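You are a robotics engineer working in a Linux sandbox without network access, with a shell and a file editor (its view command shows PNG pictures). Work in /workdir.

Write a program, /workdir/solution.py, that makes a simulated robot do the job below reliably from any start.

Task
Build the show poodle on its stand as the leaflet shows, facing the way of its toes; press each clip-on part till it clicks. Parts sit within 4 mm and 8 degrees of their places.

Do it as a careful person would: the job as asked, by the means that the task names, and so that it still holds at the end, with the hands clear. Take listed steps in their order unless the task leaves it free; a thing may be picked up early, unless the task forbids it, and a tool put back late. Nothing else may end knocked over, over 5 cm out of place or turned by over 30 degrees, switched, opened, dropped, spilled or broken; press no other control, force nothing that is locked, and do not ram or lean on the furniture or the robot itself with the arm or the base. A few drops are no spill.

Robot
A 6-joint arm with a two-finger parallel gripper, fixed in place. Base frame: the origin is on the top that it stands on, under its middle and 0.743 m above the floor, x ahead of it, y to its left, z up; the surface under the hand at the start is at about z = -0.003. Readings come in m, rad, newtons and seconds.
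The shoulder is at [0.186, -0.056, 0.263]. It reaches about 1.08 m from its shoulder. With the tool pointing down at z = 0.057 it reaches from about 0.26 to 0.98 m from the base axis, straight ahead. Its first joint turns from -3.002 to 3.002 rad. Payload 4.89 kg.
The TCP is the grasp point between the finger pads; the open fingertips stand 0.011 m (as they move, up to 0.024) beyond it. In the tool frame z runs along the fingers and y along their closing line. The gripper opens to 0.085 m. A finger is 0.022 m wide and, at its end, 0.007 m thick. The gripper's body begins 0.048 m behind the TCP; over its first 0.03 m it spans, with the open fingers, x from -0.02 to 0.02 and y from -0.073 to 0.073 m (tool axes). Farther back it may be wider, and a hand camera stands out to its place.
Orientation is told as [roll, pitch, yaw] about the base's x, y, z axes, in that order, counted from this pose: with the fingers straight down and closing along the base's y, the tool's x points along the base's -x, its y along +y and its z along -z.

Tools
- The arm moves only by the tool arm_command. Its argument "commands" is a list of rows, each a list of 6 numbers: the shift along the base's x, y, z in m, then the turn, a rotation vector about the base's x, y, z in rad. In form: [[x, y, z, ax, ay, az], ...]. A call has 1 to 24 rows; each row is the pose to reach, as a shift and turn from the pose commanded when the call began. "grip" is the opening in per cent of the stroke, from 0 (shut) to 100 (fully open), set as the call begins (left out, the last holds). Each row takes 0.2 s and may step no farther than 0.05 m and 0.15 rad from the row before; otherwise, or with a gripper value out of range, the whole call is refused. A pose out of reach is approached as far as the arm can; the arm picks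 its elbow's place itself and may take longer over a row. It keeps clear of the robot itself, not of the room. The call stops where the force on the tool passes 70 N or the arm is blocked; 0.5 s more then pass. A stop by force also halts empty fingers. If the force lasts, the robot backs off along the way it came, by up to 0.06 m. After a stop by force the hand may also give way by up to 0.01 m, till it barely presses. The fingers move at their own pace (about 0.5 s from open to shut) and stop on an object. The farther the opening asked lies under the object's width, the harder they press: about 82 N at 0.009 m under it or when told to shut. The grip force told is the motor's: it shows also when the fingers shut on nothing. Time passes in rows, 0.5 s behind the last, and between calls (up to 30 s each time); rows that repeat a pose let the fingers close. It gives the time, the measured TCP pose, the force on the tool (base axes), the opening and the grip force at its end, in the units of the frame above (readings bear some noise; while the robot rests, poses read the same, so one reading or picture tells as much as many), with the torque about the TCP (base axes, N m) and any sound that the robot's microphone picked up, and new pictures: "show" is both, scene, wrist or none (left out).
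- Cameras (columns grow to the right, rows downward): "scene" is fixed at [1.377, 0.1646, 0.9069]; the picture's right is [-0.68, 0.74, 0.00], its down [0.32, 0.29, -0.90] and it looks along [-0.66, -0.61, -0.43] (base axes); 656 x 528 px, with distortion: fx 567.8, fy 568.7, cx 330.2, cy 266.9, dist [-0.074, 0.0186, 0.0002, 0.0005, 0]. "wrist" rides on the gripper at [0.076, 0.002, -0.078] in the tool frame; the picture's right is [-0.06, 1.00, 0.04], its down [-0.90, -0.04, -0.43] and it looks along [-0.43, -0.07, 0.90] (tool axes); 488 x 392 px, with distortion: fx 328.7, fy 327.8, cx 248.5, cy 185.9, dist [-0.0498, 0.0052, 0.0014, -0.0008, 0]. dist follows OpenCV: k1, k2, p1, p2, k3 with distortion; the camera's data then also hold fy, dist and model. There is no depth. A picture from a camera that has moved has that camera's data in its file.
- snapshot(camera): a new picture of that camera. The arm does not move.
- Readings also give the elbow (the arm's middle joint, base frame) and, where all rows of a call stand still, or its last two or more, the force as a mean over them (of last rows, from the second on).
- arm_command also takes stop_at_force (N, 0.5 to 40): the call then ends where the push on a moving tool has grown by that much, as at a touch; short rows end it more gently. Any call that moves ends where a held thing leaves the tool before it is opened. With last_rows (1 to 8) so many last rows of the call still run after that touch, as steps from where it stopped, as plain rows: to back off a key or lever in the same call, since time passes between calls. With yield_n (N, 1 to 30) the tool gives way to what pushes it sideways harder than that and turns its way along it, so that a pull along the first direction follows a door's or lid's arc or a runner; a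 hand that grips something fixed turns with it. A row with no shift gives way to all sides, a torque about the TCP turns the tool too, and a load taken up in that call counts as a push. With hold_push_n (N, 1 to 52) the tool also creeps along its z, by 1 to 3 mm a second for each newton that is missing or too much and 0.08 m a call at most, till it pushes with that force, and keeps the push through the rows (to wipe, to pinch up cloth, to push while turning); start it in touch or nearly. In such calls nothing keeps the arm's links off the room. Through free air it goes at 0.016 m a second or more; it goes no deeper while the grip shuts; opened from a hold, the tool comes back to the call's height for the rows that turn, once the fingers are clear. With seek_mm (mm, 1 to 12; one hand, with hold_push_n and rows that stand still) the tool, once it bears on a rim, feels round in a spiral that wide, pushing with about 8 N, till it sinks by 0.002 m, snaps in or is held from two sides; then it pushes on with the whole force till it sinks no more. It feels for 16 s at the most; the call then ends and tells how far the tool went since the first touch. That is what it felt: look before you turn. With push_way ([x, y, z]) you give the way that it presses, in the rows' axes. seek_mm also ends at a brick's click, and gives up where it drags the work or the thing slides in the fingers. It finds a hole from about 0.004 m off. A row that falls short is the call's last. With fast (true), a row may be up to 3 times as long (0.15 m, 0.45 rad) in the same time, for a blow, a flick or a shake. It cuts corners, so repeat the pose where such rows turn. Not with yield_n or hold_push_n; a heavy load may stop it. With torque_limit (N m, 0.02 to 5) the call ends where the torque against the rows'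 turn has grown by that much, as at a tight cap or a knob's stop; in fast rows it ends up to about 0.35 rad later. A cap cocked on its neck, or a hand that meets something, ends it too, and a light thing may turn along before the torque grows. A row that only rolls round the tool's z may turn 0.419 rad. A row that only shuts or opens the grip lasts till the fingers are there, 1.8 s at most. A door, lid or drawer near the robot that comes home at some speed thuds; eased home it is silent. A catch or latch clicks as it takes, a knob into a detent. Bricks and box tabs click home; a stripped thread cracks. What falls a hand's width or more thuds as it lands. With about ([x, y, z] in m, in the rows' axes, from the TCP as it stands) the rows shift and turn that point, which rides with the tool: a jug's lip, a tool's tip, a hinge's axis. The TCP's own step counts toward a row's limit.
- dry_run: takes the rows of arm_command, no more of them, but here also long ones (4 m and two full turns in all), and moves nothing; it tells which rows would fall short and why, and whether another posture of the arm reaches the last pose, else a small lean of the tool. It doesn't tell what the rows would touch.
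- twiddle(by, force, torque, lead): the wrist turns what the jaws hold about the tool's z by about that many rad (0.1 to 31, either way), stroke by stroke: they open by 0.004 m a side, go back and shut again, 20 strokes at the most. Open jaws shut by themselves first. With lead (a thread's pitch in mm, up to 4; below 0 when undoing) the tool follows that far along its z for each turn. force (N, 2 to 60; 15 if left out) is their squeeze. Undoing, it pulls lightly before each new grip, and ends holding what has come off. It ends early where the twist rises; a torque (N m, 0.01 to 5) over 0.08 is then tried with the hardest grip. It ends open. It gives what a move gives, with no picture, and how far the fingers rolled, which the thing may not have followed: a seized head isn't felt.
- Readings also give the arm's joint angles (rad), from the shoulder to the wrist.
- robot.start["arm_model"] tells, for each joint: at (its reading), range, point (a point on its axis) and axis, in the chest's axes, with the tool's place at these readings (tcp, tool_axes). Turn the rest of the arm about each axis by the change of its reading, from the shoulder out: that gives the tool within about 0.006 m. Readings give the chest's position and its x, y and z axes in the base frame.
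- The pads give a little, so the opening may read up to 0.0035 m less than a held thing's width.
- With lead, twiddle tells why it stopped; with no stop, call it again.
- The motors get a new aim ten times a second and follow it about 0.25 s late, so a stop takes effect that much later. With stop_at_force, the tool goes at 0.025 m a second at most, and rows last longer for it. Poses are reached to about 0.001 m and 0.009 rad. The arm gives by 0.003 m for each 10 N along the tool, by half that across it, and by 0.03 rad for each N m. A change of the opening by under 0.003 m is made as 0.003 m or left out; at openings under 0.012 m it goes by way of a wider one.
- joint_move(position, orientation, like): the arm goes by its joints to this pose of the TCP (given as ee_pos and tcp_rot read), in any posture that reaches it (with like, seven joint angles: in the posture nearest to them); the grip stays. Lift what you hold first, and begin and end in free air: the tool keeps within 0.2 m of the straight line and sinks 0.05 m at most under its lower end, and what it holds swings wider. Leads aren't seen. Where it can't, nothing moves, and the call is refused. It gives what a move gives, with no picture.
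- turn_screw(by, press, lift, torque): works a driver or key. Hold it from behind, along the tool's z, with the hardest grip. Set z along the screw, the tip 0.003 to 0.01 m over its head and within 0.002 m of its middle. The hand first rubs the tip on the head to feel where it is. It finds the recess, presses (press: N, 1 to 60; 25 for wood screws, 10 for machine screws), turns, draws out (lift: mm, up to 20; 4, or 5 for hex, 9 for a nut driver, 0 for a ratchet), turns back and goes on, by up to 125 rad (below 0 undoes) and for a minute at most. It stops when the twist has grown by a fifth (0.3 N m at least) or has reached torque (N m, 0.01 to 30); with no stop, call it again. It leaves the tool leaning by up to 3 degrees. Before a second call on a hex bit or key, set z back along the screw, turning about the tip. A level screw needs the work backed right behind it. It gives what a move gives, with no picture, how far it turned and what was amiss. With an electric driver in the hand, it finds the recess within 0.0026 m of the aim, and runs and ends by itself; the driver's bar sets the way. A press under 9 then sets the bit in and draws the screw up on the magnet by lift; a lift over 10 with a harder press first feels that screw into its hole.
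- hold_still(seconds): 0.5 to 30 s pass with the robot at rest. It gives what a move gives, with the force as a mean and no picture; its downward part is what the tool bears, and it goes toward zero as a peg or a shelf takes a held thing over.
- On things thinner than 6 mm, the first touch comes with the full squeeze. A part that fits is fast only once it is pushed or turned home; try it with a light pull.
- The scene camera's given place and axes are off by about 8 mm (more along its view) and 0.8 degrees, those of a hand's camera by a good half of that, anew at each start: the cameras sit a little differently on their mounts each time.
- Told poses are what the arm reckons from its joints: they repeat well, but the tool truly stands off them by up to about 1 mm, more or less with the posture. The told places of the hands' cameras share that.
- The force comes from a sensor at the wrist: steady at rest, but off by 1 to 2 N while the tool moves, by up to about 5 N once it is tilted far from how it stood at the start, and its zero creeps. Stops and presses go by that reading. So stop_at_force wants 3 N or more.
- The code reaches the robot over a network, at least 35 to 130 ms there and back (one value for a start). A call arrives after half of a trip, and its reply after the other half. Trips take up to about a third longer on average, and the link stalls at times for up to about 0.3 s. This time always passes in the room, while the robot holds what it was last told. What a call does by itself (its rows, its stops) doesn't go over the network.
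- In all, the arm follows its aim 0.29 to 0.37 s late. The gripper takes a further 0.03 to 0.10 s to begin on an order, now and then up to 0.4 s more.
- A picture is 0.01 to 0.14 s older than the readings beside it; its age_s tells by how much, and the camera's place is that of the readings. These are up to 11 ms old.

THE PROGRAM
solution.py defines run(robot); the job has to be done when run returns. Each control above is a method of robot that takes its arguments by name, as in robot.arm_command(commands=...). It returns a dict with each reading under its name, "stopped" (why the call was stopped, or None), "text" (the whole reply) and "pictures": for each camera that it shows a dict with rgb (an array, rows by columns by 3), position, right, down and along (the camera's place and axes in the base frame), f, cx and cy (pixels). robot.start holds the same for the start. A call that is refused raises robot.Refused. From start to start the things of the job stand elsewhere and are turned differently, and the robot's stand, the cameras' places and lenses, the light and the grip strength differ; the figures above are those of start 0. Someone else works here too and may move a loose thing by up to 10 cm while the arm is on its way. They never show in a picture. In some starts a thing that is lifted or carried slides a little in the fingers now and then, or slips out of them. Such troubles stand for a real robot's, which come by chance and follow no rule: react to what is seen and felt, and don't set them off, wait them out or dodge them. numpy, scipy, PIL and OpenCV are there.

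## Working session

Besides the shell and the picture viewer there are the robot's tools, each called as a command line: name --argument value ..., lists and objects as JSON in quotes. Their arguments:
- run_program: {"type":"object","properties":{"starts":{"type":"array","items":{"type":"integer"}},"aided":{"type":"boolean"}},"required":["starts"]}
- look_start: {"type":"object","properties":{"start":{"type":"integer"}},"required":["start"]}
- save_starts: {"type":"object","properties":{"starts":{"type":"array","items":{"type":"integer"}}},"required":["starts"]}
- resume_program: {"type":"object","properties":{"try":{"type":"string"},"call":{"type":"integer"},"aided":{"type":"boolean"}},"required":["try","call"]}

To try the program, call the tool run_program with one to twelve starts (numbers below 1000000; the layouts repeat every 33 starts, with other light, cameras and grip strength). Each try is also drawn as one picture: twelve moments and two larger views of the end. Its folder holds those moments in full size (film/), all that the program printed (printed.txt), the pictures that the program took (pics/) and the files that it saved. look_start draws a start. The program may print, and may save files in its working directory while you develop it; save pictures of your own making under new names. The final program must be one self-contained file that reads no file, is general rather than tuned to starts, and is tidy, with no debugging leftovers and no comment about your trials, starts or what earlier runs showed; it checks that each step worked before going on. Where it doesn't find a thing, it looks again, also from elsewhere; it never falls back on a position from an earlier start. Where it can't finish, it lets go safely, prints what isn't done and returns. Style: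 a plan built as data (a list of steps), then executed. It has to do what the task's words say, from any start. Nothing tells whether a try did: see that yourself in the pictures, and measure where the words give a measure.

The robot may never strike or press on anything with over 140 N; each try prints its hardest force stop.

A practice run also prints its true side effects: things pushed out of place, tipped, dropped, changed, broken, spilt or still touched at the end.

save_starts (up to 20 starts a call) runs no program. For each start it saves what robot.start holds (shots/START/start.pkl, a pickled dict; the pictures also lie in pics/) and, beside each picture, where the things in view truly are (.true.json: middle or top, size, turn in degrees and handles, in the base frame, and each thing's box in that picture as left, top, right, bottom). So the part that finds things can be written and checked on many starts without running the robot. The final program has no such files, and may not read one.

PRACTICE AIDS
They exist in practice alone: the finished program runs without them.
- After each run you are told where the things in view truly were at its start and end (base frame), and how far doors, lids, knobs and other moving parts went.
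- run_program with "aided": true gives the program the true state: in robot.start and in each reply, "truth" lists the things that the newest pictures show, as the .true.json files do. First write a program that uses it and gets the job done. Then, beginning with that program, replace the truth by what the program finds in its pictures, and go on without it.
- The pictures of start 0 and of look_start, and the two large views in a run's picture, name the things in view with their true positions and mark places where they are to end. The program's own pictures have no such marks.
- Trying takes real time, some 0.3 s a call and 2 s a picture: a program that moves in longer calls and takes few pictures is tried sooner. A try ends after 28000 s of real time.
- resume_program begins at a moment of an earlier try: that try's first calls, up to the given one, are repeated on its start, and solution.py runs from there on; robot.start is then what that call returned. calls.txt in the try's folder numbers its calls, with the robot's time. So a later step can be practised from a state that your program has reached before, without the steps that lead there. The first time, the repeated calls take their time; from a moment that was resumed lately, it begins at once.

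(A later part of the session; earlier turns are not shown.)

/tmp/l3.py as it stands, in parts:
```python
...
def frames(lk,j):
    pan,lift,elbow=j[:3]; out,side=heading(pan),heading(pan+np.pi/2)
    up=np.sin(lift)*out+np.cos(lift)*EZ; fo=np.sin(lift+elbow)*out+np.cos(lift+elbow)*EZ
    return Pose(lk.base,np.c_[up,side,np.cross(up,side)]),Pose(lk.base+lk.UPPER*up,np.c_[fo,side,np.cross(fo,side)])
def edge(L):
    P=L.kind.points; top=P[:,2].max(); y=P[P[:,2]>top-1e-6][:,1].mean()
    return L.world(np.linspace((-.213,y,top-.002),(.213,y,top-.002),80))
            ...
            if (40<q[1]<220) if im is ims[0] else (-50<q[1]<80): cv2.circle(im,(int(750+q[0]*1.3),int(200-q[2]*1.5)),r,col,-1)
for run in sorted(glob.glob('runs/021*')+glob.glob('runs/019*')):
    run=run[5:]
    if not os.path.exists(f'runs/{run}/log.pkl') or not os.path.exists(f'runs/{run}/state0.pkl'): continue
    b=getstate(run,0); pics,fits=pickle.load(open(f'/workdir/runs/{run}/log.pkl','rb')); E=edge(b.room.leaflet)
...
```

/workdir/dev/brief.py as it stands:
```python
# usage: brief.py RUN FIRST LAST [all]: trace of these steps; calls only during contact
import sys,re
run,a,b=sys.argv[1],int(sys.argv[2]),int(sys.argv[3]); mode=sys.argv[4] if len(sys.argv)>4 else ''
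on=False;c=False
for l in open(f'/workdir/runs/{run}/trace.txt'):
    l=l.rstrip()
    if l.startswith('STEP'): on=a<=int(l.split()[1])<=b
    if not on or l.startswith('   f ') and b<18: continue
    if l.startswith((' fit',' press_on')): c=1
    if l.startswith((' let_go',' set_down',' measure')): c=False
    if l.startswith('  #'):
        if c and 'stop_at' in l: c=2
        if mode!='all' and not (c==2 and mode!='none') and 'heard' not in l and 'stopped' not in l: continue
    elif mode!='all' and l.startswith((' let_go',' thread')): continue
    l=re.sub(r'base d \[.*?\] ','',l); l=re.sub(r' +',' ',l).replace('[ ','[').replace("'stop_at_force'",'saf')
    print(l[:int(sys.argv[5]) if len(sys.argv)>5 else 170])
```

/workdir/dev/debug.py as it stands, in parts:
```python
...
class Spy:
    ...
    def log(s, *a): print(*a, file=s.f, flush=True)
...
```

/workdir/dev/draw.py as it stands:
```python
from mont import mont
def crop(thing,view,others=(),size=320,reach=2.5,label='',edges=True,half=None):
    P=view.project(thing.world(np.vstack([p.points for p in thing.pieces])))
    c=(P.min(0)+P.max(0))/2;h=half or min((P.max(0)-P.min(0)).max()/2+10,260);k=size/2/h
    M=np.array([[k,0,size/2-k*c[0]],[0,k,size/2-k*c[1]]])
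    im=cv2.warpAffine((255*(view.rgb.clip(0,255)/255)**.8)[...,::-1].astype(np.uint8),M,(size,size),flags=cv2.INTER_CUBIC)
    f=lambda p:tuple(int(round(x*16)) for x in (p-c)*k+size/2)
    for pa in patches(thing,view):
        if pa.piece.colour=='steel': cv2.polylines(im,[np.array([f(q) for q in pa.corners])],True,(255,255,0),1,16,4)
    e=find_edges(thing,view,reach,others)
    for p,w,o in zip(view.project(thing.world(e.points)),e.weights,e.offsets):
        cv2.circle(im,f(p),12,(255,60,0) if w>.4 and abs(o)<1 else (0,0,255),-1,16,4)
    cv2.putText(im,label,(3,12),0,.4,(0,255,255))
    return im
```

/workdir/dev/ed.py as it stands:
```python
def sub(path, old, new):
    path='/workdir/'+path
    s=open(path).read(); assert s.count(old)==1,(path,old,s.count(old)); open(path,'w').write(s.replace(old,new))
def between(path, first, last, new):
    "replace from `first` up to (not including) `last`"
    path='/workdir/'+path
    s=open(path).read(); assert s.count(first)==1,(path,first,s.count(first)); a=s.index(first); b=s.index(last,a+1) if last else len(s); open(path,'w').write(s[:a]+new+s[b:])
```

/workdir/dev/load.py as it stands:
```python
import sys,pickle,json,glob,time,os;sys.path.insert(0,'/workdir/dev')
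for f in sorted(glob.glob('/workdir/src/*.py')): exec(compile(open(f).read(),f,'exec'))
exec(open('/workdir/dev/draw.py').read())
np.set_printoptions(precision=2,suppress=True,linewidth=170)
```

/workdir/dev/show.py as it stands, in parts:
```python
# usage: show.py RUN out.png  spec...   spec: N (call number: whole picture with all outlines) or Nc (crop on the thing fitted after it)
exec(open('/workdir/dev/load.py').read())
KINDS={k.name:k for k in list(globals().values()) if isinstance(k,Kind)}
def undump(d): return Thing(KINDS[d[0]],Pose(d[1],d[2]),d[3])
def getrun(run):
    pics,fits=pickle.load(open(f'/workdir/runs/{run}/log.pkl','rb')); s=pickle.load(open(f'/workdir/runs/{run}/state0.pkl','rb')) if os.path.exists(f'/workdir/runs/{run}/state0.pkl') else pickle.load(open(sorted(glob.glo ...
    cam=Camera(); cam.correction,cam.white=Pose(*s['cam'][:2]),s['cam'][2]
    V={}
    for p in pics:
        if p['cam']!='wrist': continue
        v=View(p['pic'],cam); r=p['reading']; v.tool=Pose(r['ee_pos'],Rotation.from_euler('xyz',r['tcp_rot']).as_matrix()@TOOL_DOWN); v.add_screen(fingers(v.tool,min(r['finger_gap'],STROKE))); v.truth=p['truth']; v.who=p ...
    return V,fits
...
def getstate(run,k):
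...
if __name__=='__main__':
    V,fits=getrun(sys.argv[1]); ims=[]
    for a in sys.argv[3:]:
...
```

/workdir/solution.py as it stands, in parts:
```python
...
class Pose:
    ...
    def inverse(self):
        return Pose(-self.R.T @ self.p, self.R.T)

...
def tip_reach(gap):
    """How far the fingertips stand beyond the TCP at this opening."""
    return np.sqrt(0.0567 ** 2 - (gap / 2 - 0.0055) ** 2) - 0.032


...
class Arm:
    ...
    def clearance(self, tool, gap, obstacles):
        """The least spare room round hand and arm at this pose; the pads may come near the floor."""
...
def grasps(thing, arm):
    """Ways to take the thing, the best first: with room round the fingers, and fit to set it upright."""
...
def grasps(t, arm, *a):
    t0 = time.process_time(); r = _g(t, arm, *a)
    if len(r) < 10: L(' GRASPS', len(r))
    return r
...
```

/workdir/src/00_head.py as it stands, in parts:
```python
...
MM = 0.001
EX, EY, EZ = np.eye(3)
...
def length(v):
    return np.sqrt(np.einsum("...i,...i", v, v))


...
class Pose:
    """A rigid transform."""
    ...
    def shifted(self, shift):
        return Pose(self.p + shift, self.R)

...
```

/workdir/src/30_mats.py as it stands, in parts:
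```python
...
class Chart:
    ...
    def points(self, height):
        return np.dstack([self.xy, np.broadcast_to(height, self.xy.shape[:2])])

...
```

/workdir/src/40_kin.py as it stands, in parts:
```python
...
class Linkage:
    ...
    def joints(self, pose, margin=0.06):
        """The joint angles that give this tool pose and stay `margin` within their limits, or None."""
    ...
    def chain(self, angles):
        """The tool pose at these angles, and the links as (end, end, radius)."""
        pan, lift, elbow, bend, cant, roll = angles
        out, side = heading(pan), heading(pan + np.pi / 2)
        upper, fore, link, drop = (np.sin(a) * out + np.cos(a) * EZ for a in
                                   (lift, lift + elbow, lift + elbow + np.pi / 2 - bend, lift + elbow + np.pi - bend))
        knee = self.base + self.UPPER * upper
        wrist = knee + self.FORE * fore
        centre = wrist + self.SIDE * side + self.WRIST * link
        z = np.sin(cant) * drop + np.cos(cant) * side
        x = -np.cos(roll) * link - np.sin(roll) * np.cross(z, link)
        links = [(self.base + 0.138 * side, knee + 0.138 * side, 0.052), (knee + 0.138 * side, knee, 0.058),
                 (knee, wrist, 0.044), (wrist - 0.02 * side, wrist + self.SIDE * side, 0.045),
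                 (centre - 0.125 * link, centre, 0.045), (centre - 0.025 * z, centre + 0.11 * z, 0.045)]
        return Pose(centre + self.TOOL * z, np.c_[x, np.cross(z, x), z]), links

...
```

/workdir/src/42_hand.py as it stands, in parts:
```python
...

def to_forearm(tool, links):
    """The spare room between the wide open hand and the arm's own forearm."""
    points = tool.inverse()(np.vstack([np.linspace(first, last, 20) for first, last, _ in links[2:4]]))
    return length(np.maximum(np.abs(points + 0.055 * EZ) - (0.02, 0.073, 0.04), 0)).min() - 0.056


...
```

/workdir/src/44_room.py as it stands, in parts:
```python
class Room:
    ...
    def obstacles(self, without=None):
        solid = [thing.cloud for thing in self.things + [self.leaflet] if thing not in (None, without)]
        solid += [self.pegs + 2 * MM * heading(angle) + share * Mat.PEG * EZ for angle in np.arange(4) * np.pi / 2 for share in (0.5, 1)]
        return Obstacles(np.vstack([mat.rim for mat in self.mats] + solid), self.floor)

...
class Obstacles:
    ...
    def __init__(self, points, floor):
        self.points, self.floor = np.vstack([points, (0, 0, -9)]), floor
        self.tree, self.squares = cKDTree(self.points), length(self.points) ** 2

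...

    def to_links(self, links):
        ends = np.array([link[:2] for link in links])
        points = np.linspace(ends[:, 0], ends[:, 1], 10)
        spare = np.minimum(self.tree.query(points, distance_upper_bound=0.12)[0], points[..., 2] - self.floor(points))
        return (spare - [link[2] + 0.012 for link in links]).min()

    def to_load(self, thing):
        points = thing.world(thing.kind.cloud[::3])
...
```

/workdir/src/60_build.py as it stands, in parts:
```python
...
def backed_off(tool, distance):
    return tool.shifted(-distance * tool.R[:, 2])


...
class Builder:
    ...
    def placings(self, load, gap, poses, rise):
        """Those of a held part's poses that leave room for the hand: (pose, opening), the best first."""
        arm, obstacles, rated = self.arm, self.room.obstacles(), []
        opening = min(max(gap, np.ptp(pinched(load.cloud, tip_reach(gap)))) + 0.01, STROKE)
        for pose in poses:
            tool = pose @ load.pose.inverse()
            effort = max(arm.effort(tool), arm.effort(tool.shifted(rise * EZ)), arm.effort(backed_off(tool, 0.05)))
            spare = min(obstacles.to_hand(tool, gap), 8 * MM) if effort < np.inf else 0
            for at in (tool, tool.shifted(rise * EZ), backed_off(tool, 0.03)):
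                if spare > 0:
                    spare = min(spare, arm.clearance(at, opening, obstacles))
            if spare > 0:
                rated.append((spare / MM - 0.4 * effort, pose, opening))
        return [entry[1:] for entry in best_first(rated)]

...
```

```bash
cd /workdir && python3 dev/brief.py 021_start6 6 7 all 170 | grep -v " dry \|pic look\|'grip': 100.0\| 21 \[" | head -170
```

```text
STEP 6 foreleg call 339 t 540 cpu 73
 measure foreleg [449.2 -698.7 3.4] moved [-2.1 -2.5 -1.6] tilt 89 err [0.2 -0.7 1.4] truetilt 87 like 0.92 views 2
 GRASPS 4
 #349 t561 11 [-7.4 -9.7 -61.8] {'grip': 36.4} -> [435.3 -715.7 51.2] F [0.6, 0.4, 0.7] gap 31.2/0
 shove
 #352 t570 18 [-4.3 -9.4 3. ] {'grip': 0.0} -> [429. -750.2 63.7] F [-0.3, 0.3, 0.4] gap 0.0/32
 #353 t573 10 [-7.4 7.5 -33.4] {saf: 4} -> [421.7 -742.6 30.7] F [-0.6, 0.2, 0.6] gap 0.0/32
 #355 t580 14 [32.7 38.9 -0.2] {saf: 3} -> [481.1 -671.1 31. ] F [-0.1, 0.6, 0.8] gap 0.0/32 {'stopped': 'row 5:force'}
 #356 t581 5 [8.4 -8.4 38.2] -> [489.9 -679.9 68.6] F [0.1, 0.4, 0.0] gap 0.0/32
 TROUBLE it lay too close to something
 SEARCH foreleg [449.2 -698.7 3.4] 1
 measure foreleg [451. -647.4 2.2] moved [-0.3 0.2 -0.2] tilt 87 err [-0. -0.4 0.2] truetilt 87 like 0.89 views 2
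 GRASPS 2
 #375 t616 18 [-25.6 -45.6 -36.1] {'grip': 36.5} -> [443. -677.7 48.3] F [0.5, 0.9, 1.0] gap 31.6/0
 shove
 #378 t629 3 [0.1 -1.5 -34.2] {'grip': 0.0} -> [440.7 -702.8 62.5] F [-0.2, 0.3, 0.4] gap 0.0/34
 #379 t631 10 [-7.8 7. -33. ] {saf: 4} -> [432.8 -696.1 30. ] F [-0.2, 0.1, 0.8] gap 0.0/34
 #381 t635 5 [8.4 -8.4 38.2] -> [447.3 -685.5 68.4] F [-0.2, 0.2, 0.2] gap 0.0/34
 TROUBLE it lay too close to something
 SEARCH foreleg [451. -647.4 2.2] 1
 measure foreleg [477.4 -602.1 10.1] moved [-0.2 0.3 0. ] tilt 87 err [0.4 -0.1 1.1] truetilt 87 like 0.95 views 3
 #403 t674 12 [-9. 52.7 -41.7] {'grip': 36.6} -> [484.4 -564.4 52. ] F [-0.6, -0.2, -0.1] gap 31.6/0
 #404 pic pick
 grasp w21.1 o31.1 m-7.6 tilt30 slant67 1
 #405 t676 8 [-6.6 -10.9 -22.7] {saf: 6} -> [478.4 -574.5 32.7] F [-0.2, 0.1, 0.3] gap 31.6/0 {'stopped': 'row 8:force'}
 #406 t677 2 [-0.6 -0.8 -3.4] {saf: 6} -> [478.5 -574.4 32.7] F [-1.0, -0.3, 0.6] gap 31.6/0 {'stopped': 'row 2:force'}
 #407 t679 2 [-0.7 -0.9 -3.4] {saf: 6} -> [478.8 -574.4 32.7] F [-1.4, -0.3, 0.5] gap 31.6/0 {'stopped': 'row 2:force'}
 gap 31.6/0 False
 #408 t680 3 [0. 0. 0.] {'grip': 36.6} -> [478.9 -574.3 32.7] F [-1.4, -0.2, 0.7] gap 31.6/0
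 #409 t682 4 [5.4 10.3 19.4] -> [484.1 -563.7 51. ] F [-0.6, -0.6, -0.8] gap 31.6/0
 TROUBLE the fingers did not get hold of it
 measure foreleg [477.4 -603.5 10. ] moved [0. -1.5 -0. ] tilt 87 err [0.4 -0.5 1. ] truetilt 87 like 0.97 views 2
 #419 t702 3 [0. 0. -39.2] {'grip': 31.9} -> [487. -571.9 53.6] F [-0.3, -0.6, -0.3] gap 27.7/0
 #420 pic pick
 grasp w21.1 o27.1 m-10.1 tilt26 slant75 1
 #421 t704 9 [-8.9 -8.3 -25.8] {saf: 6} -> [480.6 -577.3 36.4] F [-0.9, -0.3, -0.9] gap 27.7/0 {'stopped': 'row 8:force'}
 #422 t706 4 [-2.5 -2.9 -8.6] {saf: 6} -> [479.5 -579.2 31.4] F [-1.2, -0.3, 0.3] gap 27.3/0 {'stopped': 'row 4:force'}
 #423 t707 2 [-1.4 -1. -3.6] {saf: 6} -> [479.5 -579.2 31.4] F [-0.4, -0.3, 0.6] gap 27.7/0 {'stopped': 'row 2:force'}
 gap 27.7/0 False
 #424 t708 3 [0. 0. 0.] {'grip': 31.9} -> [479.5 -579.1 31.4] F [-0.3, -0.4, 0.1] gap 27.7/0
 #425 t710 4 [7.4 7.8 22.2] -> [487.4 -571.3 53.8] F [-0.3, -0.8, -0.4] gap 27.7/0
 TROUBLE the fingers did not get hold of it
 measure foreleg [477.3 -605.9 10.3] moved [-0.1 -2.4 0.1] tilt 88 err [0.3 0.1 1.3] truetilt 87 like 0.96 views 2
 #435 pic pick
 grasp w71.6 o85.0 m-11.0 tilt20 slant90 2
 #436 t728 6 [-6.8 -1.4 -18.3] {saf: 6} -> [484.8 -604.1 22.5] F [-0.6, -0.4, 0.1] gap 85.0/0
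 #437 t729 2 [0.2 0. 0.2] -> [484.9 -604.4 23.1] F [-0.6, -0.3, 0.3] gap 85.0/0
 #438 t730 2 [0.1 0.3 -0.4] -> [485.4 -603.4 22.1] F [-0.4, -0.6, 0.1] gap 85.0/0
 #439 t732 2 [-0.4 -0.7 0.6] -> [484.8 -604.2 23.3] F [-0.5, -0.3, -0.2] gap 85.0/0
 #440 t733 3 [0. 0. 0.] {'grip': 71.3} -> [485. -604.2 23.5] F [0.1, -0.5, 0.7] gap 71.4/38
 gap 71.4/38 True
 #441 t735 4 [0. 0. 16.] -> [485. -603.9 38.8] F [-0.4, -0.5, -0.3] gap 71.4/38
 #442 t736 3 [-0. 0. 20.] -> [484.7 -604.2 59.4] F [-0.4, -0.6, -0.5] gap 71.4/38
 #443 pic check_load
 load d [0.1 0.2 -0.2] rot [0.1 -0.1 -0.1] slant 90.0 agree 0.97 err [-0.1 0.2 1.6] truetilt 87
 fit
 set_down
 #445 t740 13 [197.1 225. -17.4] -> [682.1 -379.4 41.4] F [0.2, -0.5, 0.3] gap 71.4/38
 #446 pic set_down
 load d [-0.1 0.1 0.4] rot [-0.1 -0.3 0. ] slant 89.9 agree 0.98 err [0.4 0. 0.2] truetilt 88
 #447 t743 7 [-0.2 0.1 -20. ] {saf: 5} -> [681.9 -379.6 21.8] F [0.0, -0.1, 0.6] gap 71.4/38
 #448 t745 7 [0. 0.3 -5.9] {saf: 3} -> [681.7 -379.6 17.5] F [-0.1, 0.0, 1.0] gap 71.4/38 {'stopped': 'row 7:force'}
 let_go
 #449 t746 3 [0. 0. 0.] {'grip': 96.0} -> [681.8 -379.6 17.5] F [-0.1, -0.2, 0.8] gap 82.3/0
 #450 t748 6 [1.6 -0.8 48. ] -> [683.3 -380.6 65.3] F [0.4, -0.3, -0.3] gap 82.3/0
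 measure foreleg [681.8 -379.2 2.6] moved [3. 2. 0.3] tilt 87 err [-0.2 -0.2 0.6] truetilt 87 like 0.98 views 2
 #459 t761 14 [-25. 5.9 -38.9] {'grip': 43.6} -> [655.3 -352. 46.5] F [1.0, -0.2, 0.1] gap 37.4/0
 #460 pic pick
 grasp w21.0 o37.0 m-1.3 tilt31 slant56 1
 #461 t764 9 [10.6 -11. -25.9] {saf: 6} -> [665.9 -363. 20. ] F [1.2, -0.2, -0.3] gap 37.4/0
 #462 t766 3 [0. 0. 0.] {'grip': 11.8} -> [665.8 -363. 20. ] F [1.1, -0.1, -0.5] gap 20.7/35
 gap 20.7/35 True
 #463 t767 4 [0. 0. 16.] -> [666.1 -363. 36.5] F [1.2, -0.1, -0.8] gap 20.7/35
 #464 t769 3 [-0. 0. 20.] -> [666.1 -363.2 55.9] F [1.5, -0.2, -0.7] gap 20.7/35
 #465 pic check_load
 load d [-0.4 0.2 0.3] rot [-0.1 -0.5 -0.2] slant 56.3 agree 0.74 err [0.6 -0.7 0.4] truetilt 87
 fit
 set_down
 #468 t778 9 [15.8 4.4 -38.8] -> [690.8 -369.5 77.8] F [-0.4, -1.0, -1.4] gap 20.7/35
 #469 pic set_down
 load d [-0.2 -0.2 1.4] rot [0.1 -0.1 0.1] slant 56.3 agree 0.94 err [-0.5 -0.7 -0.3] truetilt 0
 home [691.5 -368.7 53.4]
 #470 t781 7 [0.7 0.8 -20.4] {saf: 5} -> [691.2 -368.7 57.5] F [-0.4, -1.2, -1.5] gap 20.7/35
 #471 t783 7 [0.3 -0. -5.6] {saf: 3} -> [691.6 -369.2 52.4] F [-0.4, -1.3, -0.4] gap 20.7/35
 let_go
 #472 t784 3 [0. 0. 0.] {'grip': 36.5} -> [691.6 -369.2 52.4] F [-0.4, -0.9, -1.6] gap 30.8/0
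 #473 t786 6 [28.5 28. 26.6] -> [720. -340.2 78.9] F [-0.9, -1.3, -1.9] gap 30.8/0
 measure foreleg [679.4 -380.7 28.7] moved [0.2 0.6 1.3] tilt 0 err [0.4 -0.7 0.7] truetilt 0 like 0.99 views 2
 #482 t801 10 [-0.8 -23.3 -10.9] {'grip': 43.7} -> [678.7 -380.7 99.6] F [0.6, -0.4, 0.8] gap 37.4/0
 #483 pic pick
 grasp w21.1 o37.1 m7.9 tilt0 slant1 0
 #484 t804 12 [0.6 -0.1 -43.5] {saf: 6} -> [679.5 -380.3 55.7] F [0.4, 0.0, 0.2] gap 37.4/0
 #485 t806 3 [0. 0. 0.] {'grip': 11.9} -> [679.6 -380.7 56.4] F [0.4, -0.1, 0.4] gap 20.3/34
 gap 20.3/34 True
 #486 t807 4 [0. 0. 16.] -> [680.3 -381. 71.8] F [0.1, 0.2, -0.5] gap 20.3/35
 #487 t809 3 [-0. 0. 20.] -> [680.2 -380.8 91.8] F [0.2, 0.1, 0.1] gap 20.3/34
 #488 pic check_load
 load d [-0.8 -0. 0.3] rot [0.3 1.7 0. ] slant 0.9 agree 0.89 err [-0.6 -0.4 0.4] truetilt 0
 fit
 #490 t812 8 [-128.4 -60.3 58.9] -> [551.2 -441. 150.9] F [0.1, 0.1, 0.2] gap 20.3/34
 #491 pic check_load
 load d [-0. -0. 0.6] rot [0.2 0.8 0. ] slant 1.7 agree 0.72 err [-1.4 -0.7 -1.1] truetilt 1
 model d [0.1 -0.1 -0. ] yaw -0.13 agree 0.92 True err [-0. -0.9 2.6] truetilt 0
 home [552.2 -441.1 115.6]
 #492 t813 2 [1. -0.1 -9.6] -> [552.5 -440.7 141.5] F [0.3, -0.2, 0.2] gap 20.3/34
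 #493 t814 2 [-0.3 -0.4 -0.2] -> [552.3 -441.7 141.3] F [0.4, -0.1, 0.3] gap 20.3/35
 #494 t815 2 [-0.1 0.6 -0. ] -> [552.7 -440.9 141.5] F [0.2, -0.2, 0.1] gap 20.3/34
 #495 pic check_load
 load d [-0.6 -0.2 0.2] rot [0.2 -0.2 0. ] slant 1.5 agree 0.76 err [-1.8 -0.4 -0.7] truetilt 2
 model d [-0.2 0.2 0. ] yaw 0.03 agree 0.92 True err [-0.3 -0.6 2.6] truetilt 0
 home [552.5 -440.8 115.8]
 #496 t817 2 [-0.2 0.1 -2. ] -> [551.9 -440.3 139.3] F [0.3, 0.1, 0.5] gap 20.3/34
 #497 t818 2 [0.6 -0.5 0.2] -> [552.7 -440.8 139.3] F [-0.2, 0.0, 0.0] gap 20.3/34
 thread
 #498 t820 7 [-0.2 0. -8.8] {saf: 6} -> [552.6 -440.8 130.6] F [0.0, -0.1, 1.0] gap 20.3/34
 #499 t822 6 [0. 0. -12.8] {saf: 12} -> [552.1 -440.6 117.4] F [-0.1, -0.6, 0.5] gap 20.3/34
 #500 t823 2 [0. -0.1 -2.7] -> [552.2 -440.7 115.8] F [0.1, -0.1, 0.8] gap 20.3/34
 #501 t824 2 [0. -0. -2.7] -> [552.2 -440.8 115.4] F [-1.4, 1.1, 6.6] gap 20.3/34
 #502 t826 2 [-0.2 0.2 -2.7] -> [552.2 -441.1 115.2] F [-2.4, 2.4, 11.9] gap 20.3/34
 #503 t827 2 [-0.3 0.4 -2.7] -> [551.3 -440.8 114.1] F [-6.1, 4.0, 17.1] gap 20.3/35 {'heard': 'snap'}
 #504 t828 2 [-0.9 0.6 6.5] -> [551.1 -440.6 114.1] F [0.2, -3.5, 2.2] gap 20.3/34
 #505 t829 2 [0.1 -0.5 0.8] -> [550.8 -440.8 114.1] F [-1.3, -1.6, 0.9] gap 20.3/35
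 let_go
 #506 t830 3 [0. 0. 0.] {'grip': 36.6} -> [551.4 -440.3 114.3] F [0.0, -0.4, 0.0] gap 30.8/0
 #507 t832 6 [0.9 0.8 48. ] -> [551.6 -439.4 162.4] F [0.1, -0.5, -0.1] gap 30.8/0
 model d [0.3 -0.1 -0. ] yaw -0.08 agree 0.90 True err [0.1 -0.8 2.6] truetilt 0
 seated foreleg d [0.1 -0.3 -0. ] rot [-0.2 -0.1 -0.8] err [0.3 -0.9 0.6] truetilt 0
STEP 7 foreleg call 513 t 838 cpu 103
 SEARCH foreleg [533.2 -94.9 -7.4] 15
 measure foreleg [451.1 -644.9 2.7] moved [-0.3 -0. 0.1] tilt 86 err [0.1 -0.9 0.7] truetilt 87 like 0.89 views 2
 GRASPS 7
 #658 t1065 18 [-19.4 -93. -69.4] {'grip': 31.7} -> [447.5 -679.9 48.6] F [0.9, 0.5, 1.2] gap 27.3/0
 shove
 #661 t1076 17 [13.8 -10.1 -19.8] {'grip': 0.0} -> [462.5 -686.6 55.6] F [-1.2, 0.0, -0.1] gap 0.0/31
 #662 t1078 10 [-20.2 0.1 -28.7] {saf: 4} -> [442.2 -686.5 27.5] F [-1.0, -0.1, -0.5] gap 0.0/31
 #664 t1082 5 [22.6 0. 33. ] -> [470.7 -670. 60.1] F [-1.2, -0.4, -0.4] gap 0.0/31
 TROUBLE it lay too close to something
 SEARCH foreleg [451.1 -644.9 2.7] 1
 measure foreleg [453.3 -638.9 2.4] moved [1.4 -11.2 -0.2] tilt 87 err [0.3 0.1 0.4] truetilt 87 like 0.88 views 2
 GRASPS 3
 #683 t1116 5 [-0.4 -0.9 -72.8] {'grip': 43.6} -> [451.4 -669.6 48.2] F [0.4, 0.6, 0.8] gap 37.1/0
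 shove
 #686 t1127 17 [13.1 -11.1 -20.6] {'grip': 0.0} -> [464.3 -680. 55.4] F [-0.9, -0.1, -0.1] gap 0.0/32
 #687 t1130 10 [-19.5 0.2 -28.8] {saf: 4} -> [445.2 -679.5 26.3] F [-1.0, -0.2, -0.4] gap 0.0/31
 #689 t1133 5 [22.6 0. 33. ] -> [473.9 -661.8 60.1] F [-1.0, -0.2, -0.2] gap 0.0/32
 TROUBLE it lay too close to something
 SEARCH foreleg [453.3 -638.9 2.4] 1
 measure foreleg [453.8 -630.3 2.7] moved [-0.2 0.2 0.1] tilt 87 err [0.8 -0.3 0.7] truetilt 87 like 0.81 views 3
 GRASPS 5
 #711 t1174 17 [-4.7 -10. -116.9] {'grip': 36.6} -> [447.4 -668.6 44.3] F [0.9, 0.6, 0.5] gap 30.8/0
 shove
 #715 t1188 10 [-7.4 6.6 -33.2] {saf: 4} -> [444. -677.1 30. ] F [-0.1, 0.2, 0.7] gap 0.0/33
 #717 t1191 5 [8.4 -8.4 38.2] -> [456. -675.3 68.6] F [-0.1, 0.3, -0.4] gap 0.0/34
 TROUBLE it lay too close to something
 SEARCH foreleg [453.8 -630.3 2.7] 1
 measure foreleg [452.4 -626.4 1.8] moved [-0.7 0.3 -0.2] tilt 87 err [0.4 -0.4 -0.2] truetilt 87 like 0.96 views 2
 GRASPS 1
 #737 t1227 5 [-0.4 -0.4 -71.4] {'grip': 43.4} -> [452.7 -657. 48.7] F [0.0, 0.4, 1.1] gap 37.1/0
 shove
 #740 t1236 15 [14.5 -10.1 -21.9] {'grip': 0.0} -> [471.3 -667.7 54.6] F [-1.1, -0.3, 0.4] gap 0.0/31
 #741 t1239 10 [-20.2 -0.1 -28.7] {saf: 4} -> [450.9 -667.8 26. ] F [-1.0, -0.3, 0.2] gap 0.0/31
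 #743 t1243 5 [22.6 0. 33. ] -> [478. -655.1 59. ] F [-1.0, -0.6, -0.6] gap 0.0/31
 TROUBLE it lay too close to something
 SEARCH foreleg [452.4 -626.4 1.8] 1
 measure foreleg [455.2 -616.6 2.9] moved [-0.6 0.1 0.3] tilt 88 err [0.2 -0.6 0.9] truetilt 87 like 0.88 views 2
 #762 t1277 15 [-10.4 -11.1 -68.4] {'grip': 31.7} -> [449.4 -654.7 45.2] F [1.2, 0.8, 0.9] gap 27.3/0
 shove
 #767 t1295 8 [9.5 -5.5 -24.7] {'grip': 0.0} -> [473.8 -662.1 55.9] F [-1.2, 0.0, -0.4] gap 0.0/32
 #768 t1298 10 [-19.9 0.1 -28.9] {saf: 4} -> [453.5 -661.5 27. ] F [-1.2, -0.5, -0.5] gap 0.0/31
 #770 t1301 5 [22.6 0. 33. ] -> [478.8 -647.2 60.1] F [-1.4, -0.4, -1.0] gap 0.0/32
```

```bash
cd /workdir && cat > dev/lazy.py <<'E'
E
python3 - <<'E'
import re
s=open('/workdir/dev/show.py').read()
s=s.replace("def getrun(run):","def getrun(run,only=None):").replace("if p['cam']!='wrist': continue","if p['cam']!='wrist' or (only is not None and p['n'] not in only): continue").replace("V,fits=getrun(sys.argv[1]); ims=[]","V,fits=getrun(sys.argv[1],[int(a.rstrip('cr')) for a in sys.argv[3:]]); ims=[]")
open('/workdir/dev/show.py','w').write(s)
E
rm dev/lazy.py; python3 dev/brief.py 021_start6 6 6 all 170 | grep " pic " | head -12; grep "^   s \|SURVEY" runs/021_start6/trace.txt | cut -c1-150
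```

```text
 #342 pic look
 #346 pic look
 #359 pic look
 #363 pic look
 #366 pic look
 #369 pic look
 #373 pic look
 #384 pic look
 #388 pic look
 #391 pic look
 #394 pic look
 #398 pic look
SURVEY scale 0.9622 bench -7.4 corr [ 1.2  6.4 -2.6] [-0.01, 0.19, 0.36] 17 parts 71 pegs
   s stand [ 521.9 -394.    33.5] tilt 0 err [ 0.9 -1.   2.5] truetilt 0
   s topknot [ 612.7 -134.5   14.3] tilt 3 
   s tail [529.9 -54.7   6.2] tilt 92 
   s pompom [ 612.1 -557.1   14.1] tilt 0 
   s ankle cuff [ 584.  -661.    15.3] tilt 1 err [-0.  -1.   2.3] truetilt 0
   s mane ring [562.3  -3.7  10.5] tilt 1 err [ 0.3 -0.7  0.5] truetilt 0
   s ear [ 321.9 -125.4    3.3] tilt 86 err [3.9 0.6 0.3] truetilt 85
   s neck [583.4 -93.8  20.6] tilt 1 err [ 0.4 -0.8  0.6] truetilt 0
   s hind leg [ 526.5 -679.5   14.8] tilt 82 err [ 0.5 -0.5  1.8] truetilt 82
   s head [ 503.1 -119.3   25.5] tilt 0 err [ 2.1 -0.3  1.5] truetilt 0
   s ear [ 435.2 -188.3   11.5] tilt 85 err [ 1.2 -1.3  0.5] truetilt 85
   s collar [614.8 -31.9   6.9] tilt 2 err [ 0.8 -0.9  1.9] truetilt 0
   s ankle cuff [ 623.2 -744.    15.5] tilt 1 err [ 0.2 -1.   2.5] truetilt 0
   s ankle cuff [421.6 -81.5  13.7] tilt 0 err [ 0.6 -0.5  0.7] truetilt 0
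   s ankle cuff [ 672.8 -780.3    7. ] tilt 90 err [ 0.8 -1.3  1. ] truetilt 0
   s body [ 664.8 -624.9   57.4] tilt 1 err [ 0.8 -0.9  2.4] truetilt 0
   s hind leg [ 515.9 -579.8   18.2] tilt 93 err [ 0.9 -0.8  1.2] truetilt 93
   s foreleg [ 451.3 -696.2    5. ] tilt 89 err [2.3 1.8 3. ] truetilt 87
```

```bash
cd /workdir && python3 dev/show.py 021_start6 /tmp/a.png 342 359 369 398
```

```text
(no output)
```

View /tmp/a.png

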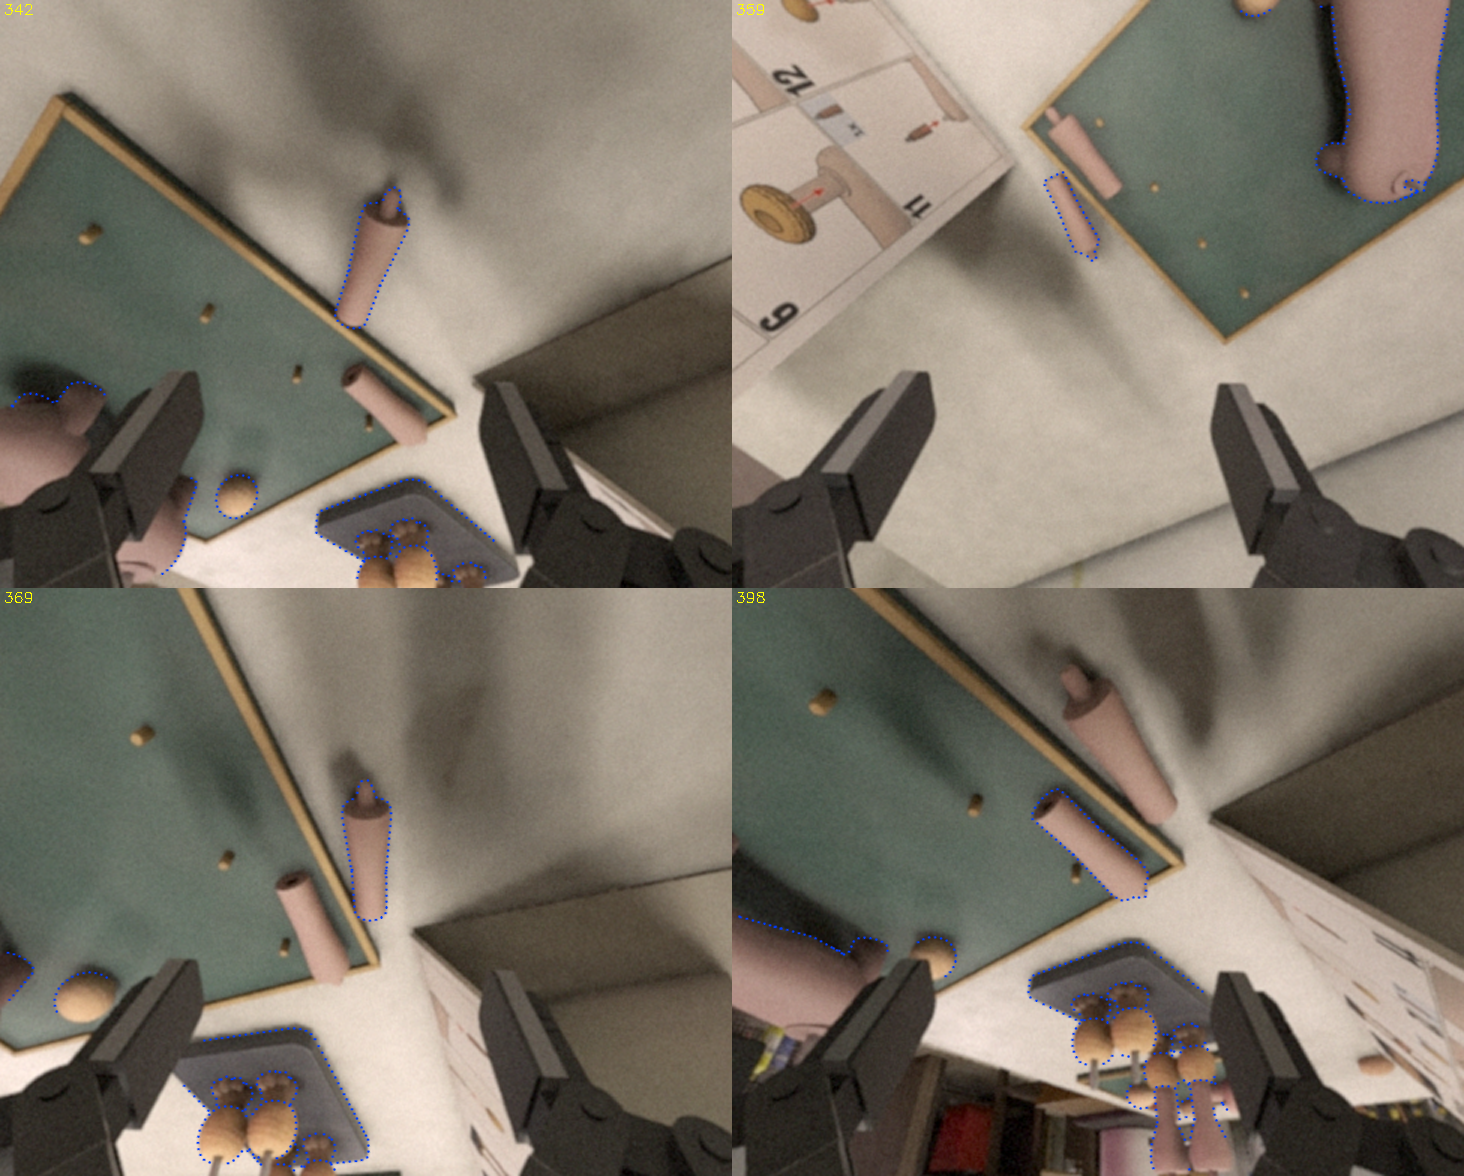

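```bash
cd /workdir && cp -r src /tmp/src_021 && cat > /tmp/e.py <<'E'
exec(open('/workdir/dev/ed.py').read())
k='/workdir/src/40_kin.py'
sub(k,'''"""The tool pose at these angles, and the links as (end, end, radius)."""''','''"""The tool pose at these angles, and the links as rounded boxes: (middle, axes, half sides of the core, radius)."""''')
between(k,"        links = [(self.base + 0.138","(centre - 0.025 * z, centre + 0.11 * z, 0.045)]",'''        links = [((first + last) / 2, np.array([way, across, third]), (length(last - first) / 2, core, core), radius)
                 for first, last, way, across, third, core, radius in (
                     (self.base + 0.138 * side, knee + 0.138 * side + 0.03 * upper, upper, side, under, 0.032, 0.04),
                     (knee - 0.025 * fore, wrist + 0.025 * fore, fore, side, below, 0.03, 0.04),
                     (wrist, wrist + self.SIDE * side, side, link, drop, 0, 0.053),
                     (centre - 0.12 * link, centre, link, side, drop, 0, 0.053),
                     (centre - 0.02 * z, centre + 0.11 * z, z, x, y, 0, 0.053))]''')
sub(k,'''        upper, fore, link, drop = (np.sin(a) * out + np.cos(a) * EZ for a in
                                   (lift, lift + elbow, lift + elbow + np.pi / 2 - bend, lift + elbow + np.pi - bend))''','''        upper, under, fore, below, link, drop = (np.sin(a + b) * out + np.cos(a + b) * EZ for a in
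                                                 (lift, lift + elbow, lift + elbow + np.pi / 2 - bend) for b in (0, np.pi / 2))''')
sub(k,'''np.cross(z, link)
''','''np.cross(z, link)
        y = np.cross(z, x)
''')
sub(k,"np.c_[x, np.cross(z, x), z]","np.c_[x, y, z]")
h='/workdir/src/42_hand.py'
between(h,"def to_forearm","0.056",'''def to_link(points, link):
    middle, axes, core, radius = link
    return length(np.maximum(np.abs((points - middle) @ axes.T) - core, 0)).min(initial=1) - radius


def to_forearm(tool, links):
    """The spare room between the wide open hand and the arm's own forearm."""
    return to_link(tool(list(itertools.product((-0.02, 0.02), (-0.073, 0.073), (-0.095, -0.055, -0.015)))), links[1])''')
r='/workdir/src/44_room.py'
between(r,"    def to_links","for link in links]).min()",'''    def to_links(self, links):
        spare = []
        for link in links:
            middle, axes, core, radius = link
            lowest = middle[2] - np.abs(axes[:, 2]) @ core - radius
            spare += [to_link(self.points[np.searchsorted(self.heights, lowest - 0.03):], link), lowest - 0.025]
        return min(spare) - 6 * MM''')
sub(r,'''        self.points, self.floor = np.vstack([points, (0, 0, -9)]), floor
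        self.tree, self.squares = cKDTree(self.points), length(self.points) ** 2''','''        self.points, self.floor = np.vstack([(0, 0, -9), points[points[:, 2].argsort()]]), floor
        self.tree, self.heights, self.squares = cKDTree(self.points), self.points[:, 2].copy(), length(self.points) ** 2''')
b='/workdir/src/60_build.py'
sub(b,"for at in (tool, tool.shifted(rise * EZ), backed_off(tool, 0.03)):","for at in (tool, tool.shifted(rise * EZ), backed_off(tool, 0.025), backed_off(tool, 0.05)):")
E
python3 /tmp/e.py; cat dev/ed.py; cat dev/load.py | head -30; cat > /tmp/l5.py <<'E'
__name__='x'; exec(open('/workdir/dev/show.py').read())
import time
EV=[('021_start25',4,270,None),('021_start25',4,270,[408,-842.5,36]),('021_start6',7,885,[520.5,-668,103.8]),('021_start8',14,904,[405.6,-319.4,27.2]),('021_start32',6,406,None)]
for run,k,n,pos in EV:
    b=getstate(run,k); pics,fits=pickle.load(open(f'/workdir/runs/{run}/log.pkl','rb'))
    b.arm.reading=[p for p in pics if p['n']==n][0]['reading']; tool=b.arm.pose
    if pos is not None: tool=Pose(np.array(pos)*MM,tool.R)
    ob=b.room.obstacles(); links=b.arm.linkage.chain(b.arm.linkage.joints(tool,0))[1]
    t=time.time()
    for _ in range(100): b.arm.clearance(tool,.05,ob)
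    t1=time.time()
    for _ in range(100): ob.to_links(links)
    print(run,[round(to_link(ob.points,l)*1e3,1) for l in links],len(ob.points),(t1-t)*10,(time.time()-t1)*10)
for run in ('021_start3','021_start2','021_start8','021_start5'):
    b=getstate(run,0); pics,fits=pickle.load(open(f'/workdir/runs/{run}/log.pkl','rb')); d=[]
    for p in pics:
        b.arm.reading=p['reading']; d.append((round(to_forearm(b.arm.pose,b.arm.linkage.chain(b.arm.joints)[1])*1e3),p['n']))
    print(run,sorted(d)[:8])
E
python3 /tmp/l5.py
```

```text
def sub(path, old, new):
    path='/workdir/'+path
    s=open(path).read(); assert s.count(old)==1,(path,old,s.count(old)); open(path,'w').write(s.replace(old,new))
def between(path, first, last, new):
    "replace from `first` up to (not including) `last`"
    path='/workdir/'+path
    s=open(path).read(); assert s.count(first)==1,(path,first,s.count(first)); a=s.index(first); b=s.index(last,a+1) if last else len(s); open(path,'w').write(s[:a]+new+s[b:])
import sys,pickle,json,glob,time,os;sys.path.insert(0,'/workdir/dev')
for f in sorted(glob.glob('/workdir/src/*.py')): exec(compile(open(f).read(),f,'exec'))
exec(open('/workdir/dev/draw.py').read())
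np.set_printoptions(precision=2,suppress=True,linewidth=170)Traceback (most recent call last):
  File "/tmp/e.py", line 3, in <module>
    sub(k,'''"""The tool pose at these angles, and the links as (end, end, radius)."""''','''"""The tool pose at these angles, and the links as rounded boxes: (middle, axes, half sides of the core, radius)."""''')
    ~~~^^^^^^^^^^^^^^^^^^^^^^^^^^^^^^^^^^^^^^^^^^^^^^^^^^^^^^^^^^^^^^^^^^^^^^^^^^^^^^^^^^^^^^^^^^^^^^^^^^^^^^^^^^^^^^^^^^^^^^^^^^^^^^^^^^^^^^^^^^^^^^^^^^^^^^^^^^^^^^^^^^^^^^^^^^^^^^^^^^^^^^^^^^^^^^^^^^^^^^^^^^^^^^
  File "<string>", line 3, in sub
FileNotFoundError: [Errno 2] No such file or directory: '/workdir//workdir/src/40_kin.py'
Traceback (most recent call last):
  File "/tmp/l5.py", line 13, in <module>
    print(run,[round(to_link(ob.points,l)*1e3,1) for l in links],len(ob.points),(t1-t)*10,(time.time()-t1)*10)
                     ^^^^^^^
NameError: name 'to_link' is not defined
```

```bash
cd /workdir && python3 - <<'E'
s=open('/tmp/e.py').read().replace("'/workdir/src/","'src/")
s=s.replace('''"(centre - 0.025 * z, centre + 0.11 * z, 0.045)]",''','''"\\n        return Pose(centre",''').replace('''"def to_forearm","0.056",''','''"def to_forearm","\\n\\n\\ndef pinched",''').replace('''"for link in links]).min()",''','''"\\n\\n    def to_load",''')
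exec(s)
E
python3 /tmp/l5.py
```

```text
021_start25 [np.float64(-17.5), np.float64(40.7), np.float64(29.1), np.float64(12.3), np.float64(113.5)] 34836 0.7058048248291016 0.27423620223999023
021_start25 [np.float64(-20.5), np.float64(29.7), np.float64(23.7), np.float64(5.8), np.float64(88.7)] 34836 0.7416152954101562 0.30846118927001953
021_start6 [np.float64(-11.5), np.float64(12.3), np.float64(97.0), np.float64(93.2), np.float64(92.0)] 34151 0.8359122276306152 0.38346052169799805
021_start8 [np.float64(223.5), np.float64(-6.9), np.float64(13.9), np.float64(71.9), np.float64(36.1)] 33979 3.1691884994506836 1.6149306297302246
021_start32 [np.float64(-7.9), np.float64(125.7), np.float64(69.3), np.float64(58.7), np.float64(70.0)] 34859 0.8400201797485352 0.4285907745361328
021_start3 [(-24, 979), (-20, 988), (-20, 989), (-20, 990), (-20, 991), (-20, 992), (-20, 993), (-20, 994)]
021_start2 [(-2, 234), (20, 695), (24, 844), (31, 299), (39, 737), (39, 1006), (40, 925), (47, 352)]
021_start8 [(18, 551), (22, 312), (25, 477), (27, 990), (29, 1066), (31, 1142), (41, 640), (49, 601)]
021_start5 [(15, 485), (19, 311), (19, 399), (28, 1147), (45, 218), (45, 530), (47, 474), (47, 481)]
```

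```bash
cd /workdir && cat > /tmp/l6.py <<'E'
import pickle,sys
src=open('/workdir/runs/021_start32/solution.py').read().split('\nLAST=')[0]
exec(src)
import glob,os,time
__name__='x'; exec(open('/workdir/dev/show.py').read().replace("exec(open('/workdir/dev/load.py').read())",""))
exec(open('/tmp/l3.py').read().split('EV=')[0].split('import re')[1])
run='021_start32'
b=getstate(run,6); pics,fits=pickle.load(open(f'/workdir/runs/{run}/log.pkl','rb')); E=edge(b.room.leaflet)
def rep(tag,tool):
    j=b.arm.linkage.joints(tool,0); q=frames(b.arm.linkage,j)[0].inverse()(E)*1e3; q=q[q[:,0]<480]; d=np.hypot(q[:,1]-138,q[:,2]); print(tag,q[d.argmin()]-[0,138,0],d.min().round(1))
for n,pos,tag in ((447,(109.9,-790.4,61.7),'no'),(476,(112.9,-793.5,34.7),'no'),(504,(113.7,-795.8,36.9),'39N'),(529,(113.3,-795.3,38.5),'47N'),(608,(114.3,-793.7,36.5),'27N')):
    f=[f for f in fits if f[1]=='measure' and f[0]<=n][-1]; t=undump(f[2]); b.room.loose=[undump(d) for d in f[3]][len(b.room.built):]+[t]
    b.arm.reading=[p for p in pics if p['n']<=n][-1]['reading']
    G=grasps(t,b.arm); R=[]
    for g in G:
        rise = max(-g.tool.inverse()(t.cloud)[:, 2].min() + tip_reach(g.opening), 0); r=backed_off(g.tool, min(rise, 0.045) + 0.012); R.append((length(r.p*1e3-pos),r))
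    R.sort(key=lambda x:x[0]); print(len(G),[round(r[0],1) for r in R[:3]]); rep(tag,Pose(np.array(pos)*MM,R[0][1].R))
for run in sorted(glob.glob('runs/021*')+glob.glob('runs/01[789]*')):
    run=run[5:]
    if not os.path.exists(f'runs/{run}/log.pkl') or not os.path.exists(f'runs/{run}/state0.pkl'): continue
    b=getstate(run,0); pics,fits=pickle.load(open(f'/workdir/runs/{run}/log.pkl','rb')); E=edge(b.room.leaflet)
    for p in pics:
        b.arm.reading=p['reading']; q=frames(b.arm.linkage,b.arm.joints)[0].inverse()(E)*1e3; q=q[(q[:,0]<440)&(q[:,0]>0)]
        if len(q) and np.hypot(q[:,1]-138,q[:,2]).min()<84: rep(f"{run} {p['n']} {any('leant' in k for k in p['reading'])}",b.arm.pose)
E
python3 /tmp/l6.py
```

```text
16 [np.float64(0.8), np.float64(0.8), np.float64(5.3)]
no [280.6   0.8 -54.5] 54.5
28 [np.float64(0.6), np.float64(0.6), np.float64(0.6)]
no [259.9  27.7 -77.2] 82.0
26 [np.float64(3.3), np.float64(3.3), np.float64(3.3)]
39N [260.9  27.2 -75. ] 79.8
31 [np.float64(3.3), np.float64(3.3), np.float64(3.3)]
47N [257.   21.6 -97.3] 99.7
21 [np.float64(2.0), np.float64(2.0), np.float64(2.3)]
27N [260.6  27.  -76.5] 81.1
019_start29 242 False [165.9 -75.6 -30.9] 81.6
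019_start32 216 False [282.  -21.7 -80. ] 82.9
021_start25 270 True [289.6 -47.8 -55.7] 73.4
021_start25 276 True [290.1 -52.7 -60.9] 80.5
021_start32 219 False [285.1 -22.6 -79.7] 82.8
021_start32 372 False [289.8 -27.9 -69.7] 75.0
021_start32 406 False [262.4  28.  -67.5] 73.1
021_start9 260 False [192.4 -14.8 -76.2] 77.7
```

```bash
cd /workdir && cat > /tmp/e.py <<'E'
exec(open('/workdir/dev/ed.py').read())
k='src/40_kin.py'
between(k,"        links = [((first","\n        return Pose(centre",'''        links = [((self.base + knee) / 2 + 0.138 * side, np.c_[upper, side, under], (0.252, 0.052, 0.039), 0.02),
                 ((knee + wrist) / 2 - 0.005 * fore, np.c_[fore, side, below], (0.231, 0.05, 0.039), 0.02),
                 (wrist + self.SIDE / 2 * side, np.c_[side, link, drop], (0.067, 0, 0), 0.053),
                 (centre - 0.06 * link, np.c_[side, link, drop], (0, 0.06, 0), 0.053),
                 (centre + 0.045 * z, R, (0, 0, 0.065), 0.053)]''')
sub(k,"        y = np.cross(z, x)\n","        R = np.c_[x, np.cross(z, x), z]\n")
sub(k,"np.c_[x, y, z])","R)")
sub('src/42_hand.py',"@ axes.T)","@ axes)")
sub('src/44_room.py',"axes[:, 2]","axes[2]")
E
python3 /tmp/e.py; python3 /tmp/l5.py
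```

```text
021_start25 [np.float64(-6.8), np.float64(39.0), np.float64(29.1), np.float64(12.3), np.float64(113.5)] 34836 0.7189559936523438 0.2575373649597168
021_start25 [np.float64(-12.8), np.float64(27.8), np.float64(23.7), np.float64(5.8), np.float64(88.7)] 34836 0.7639074325561523 0.30077219009399414
021_start6 [np.float64(-12.2), np.float64(10.5), np.float64(97.0), np.float64(93.2), np.float64(92.0)] 34151 0.7829093933105469 0.33314943313598633
021_start8 [np.float64(222.6), np.float64(-4.4), np.float64(13.9), np.float64(71.9), np.float64(36.1)] 33979 2.199409008026123 1.4660024642944336
021_start32 [np.float64(5.1), np.float64(123.9), np.float64(69.3), np.float64(58.7), np.float64(70.0)] 34859 0.8329629898071289 0.39093971252441406
021_start3 [(-13, 979), (-5, 988), (-5, 989), (-5, 990), (-5, 991), (-5, 992), (-5, 993), (-5, 994)]
021_start2 [(8, 234), (30, 695), (39, 844), (41, 299), (54, 737), (54, 1006), (55, 925), (58, 59)]
021_start8 [(29, 551), (32, 312), (36, 477), (39, 990), (40, 1066), (46, 1142), (56, 640), (59, 601)]
021_start5 [(25, 485), (29, 399), (31, 311), (39, 1147), (56, 218), (56, 530), (62, 474), (62, 481)]
```

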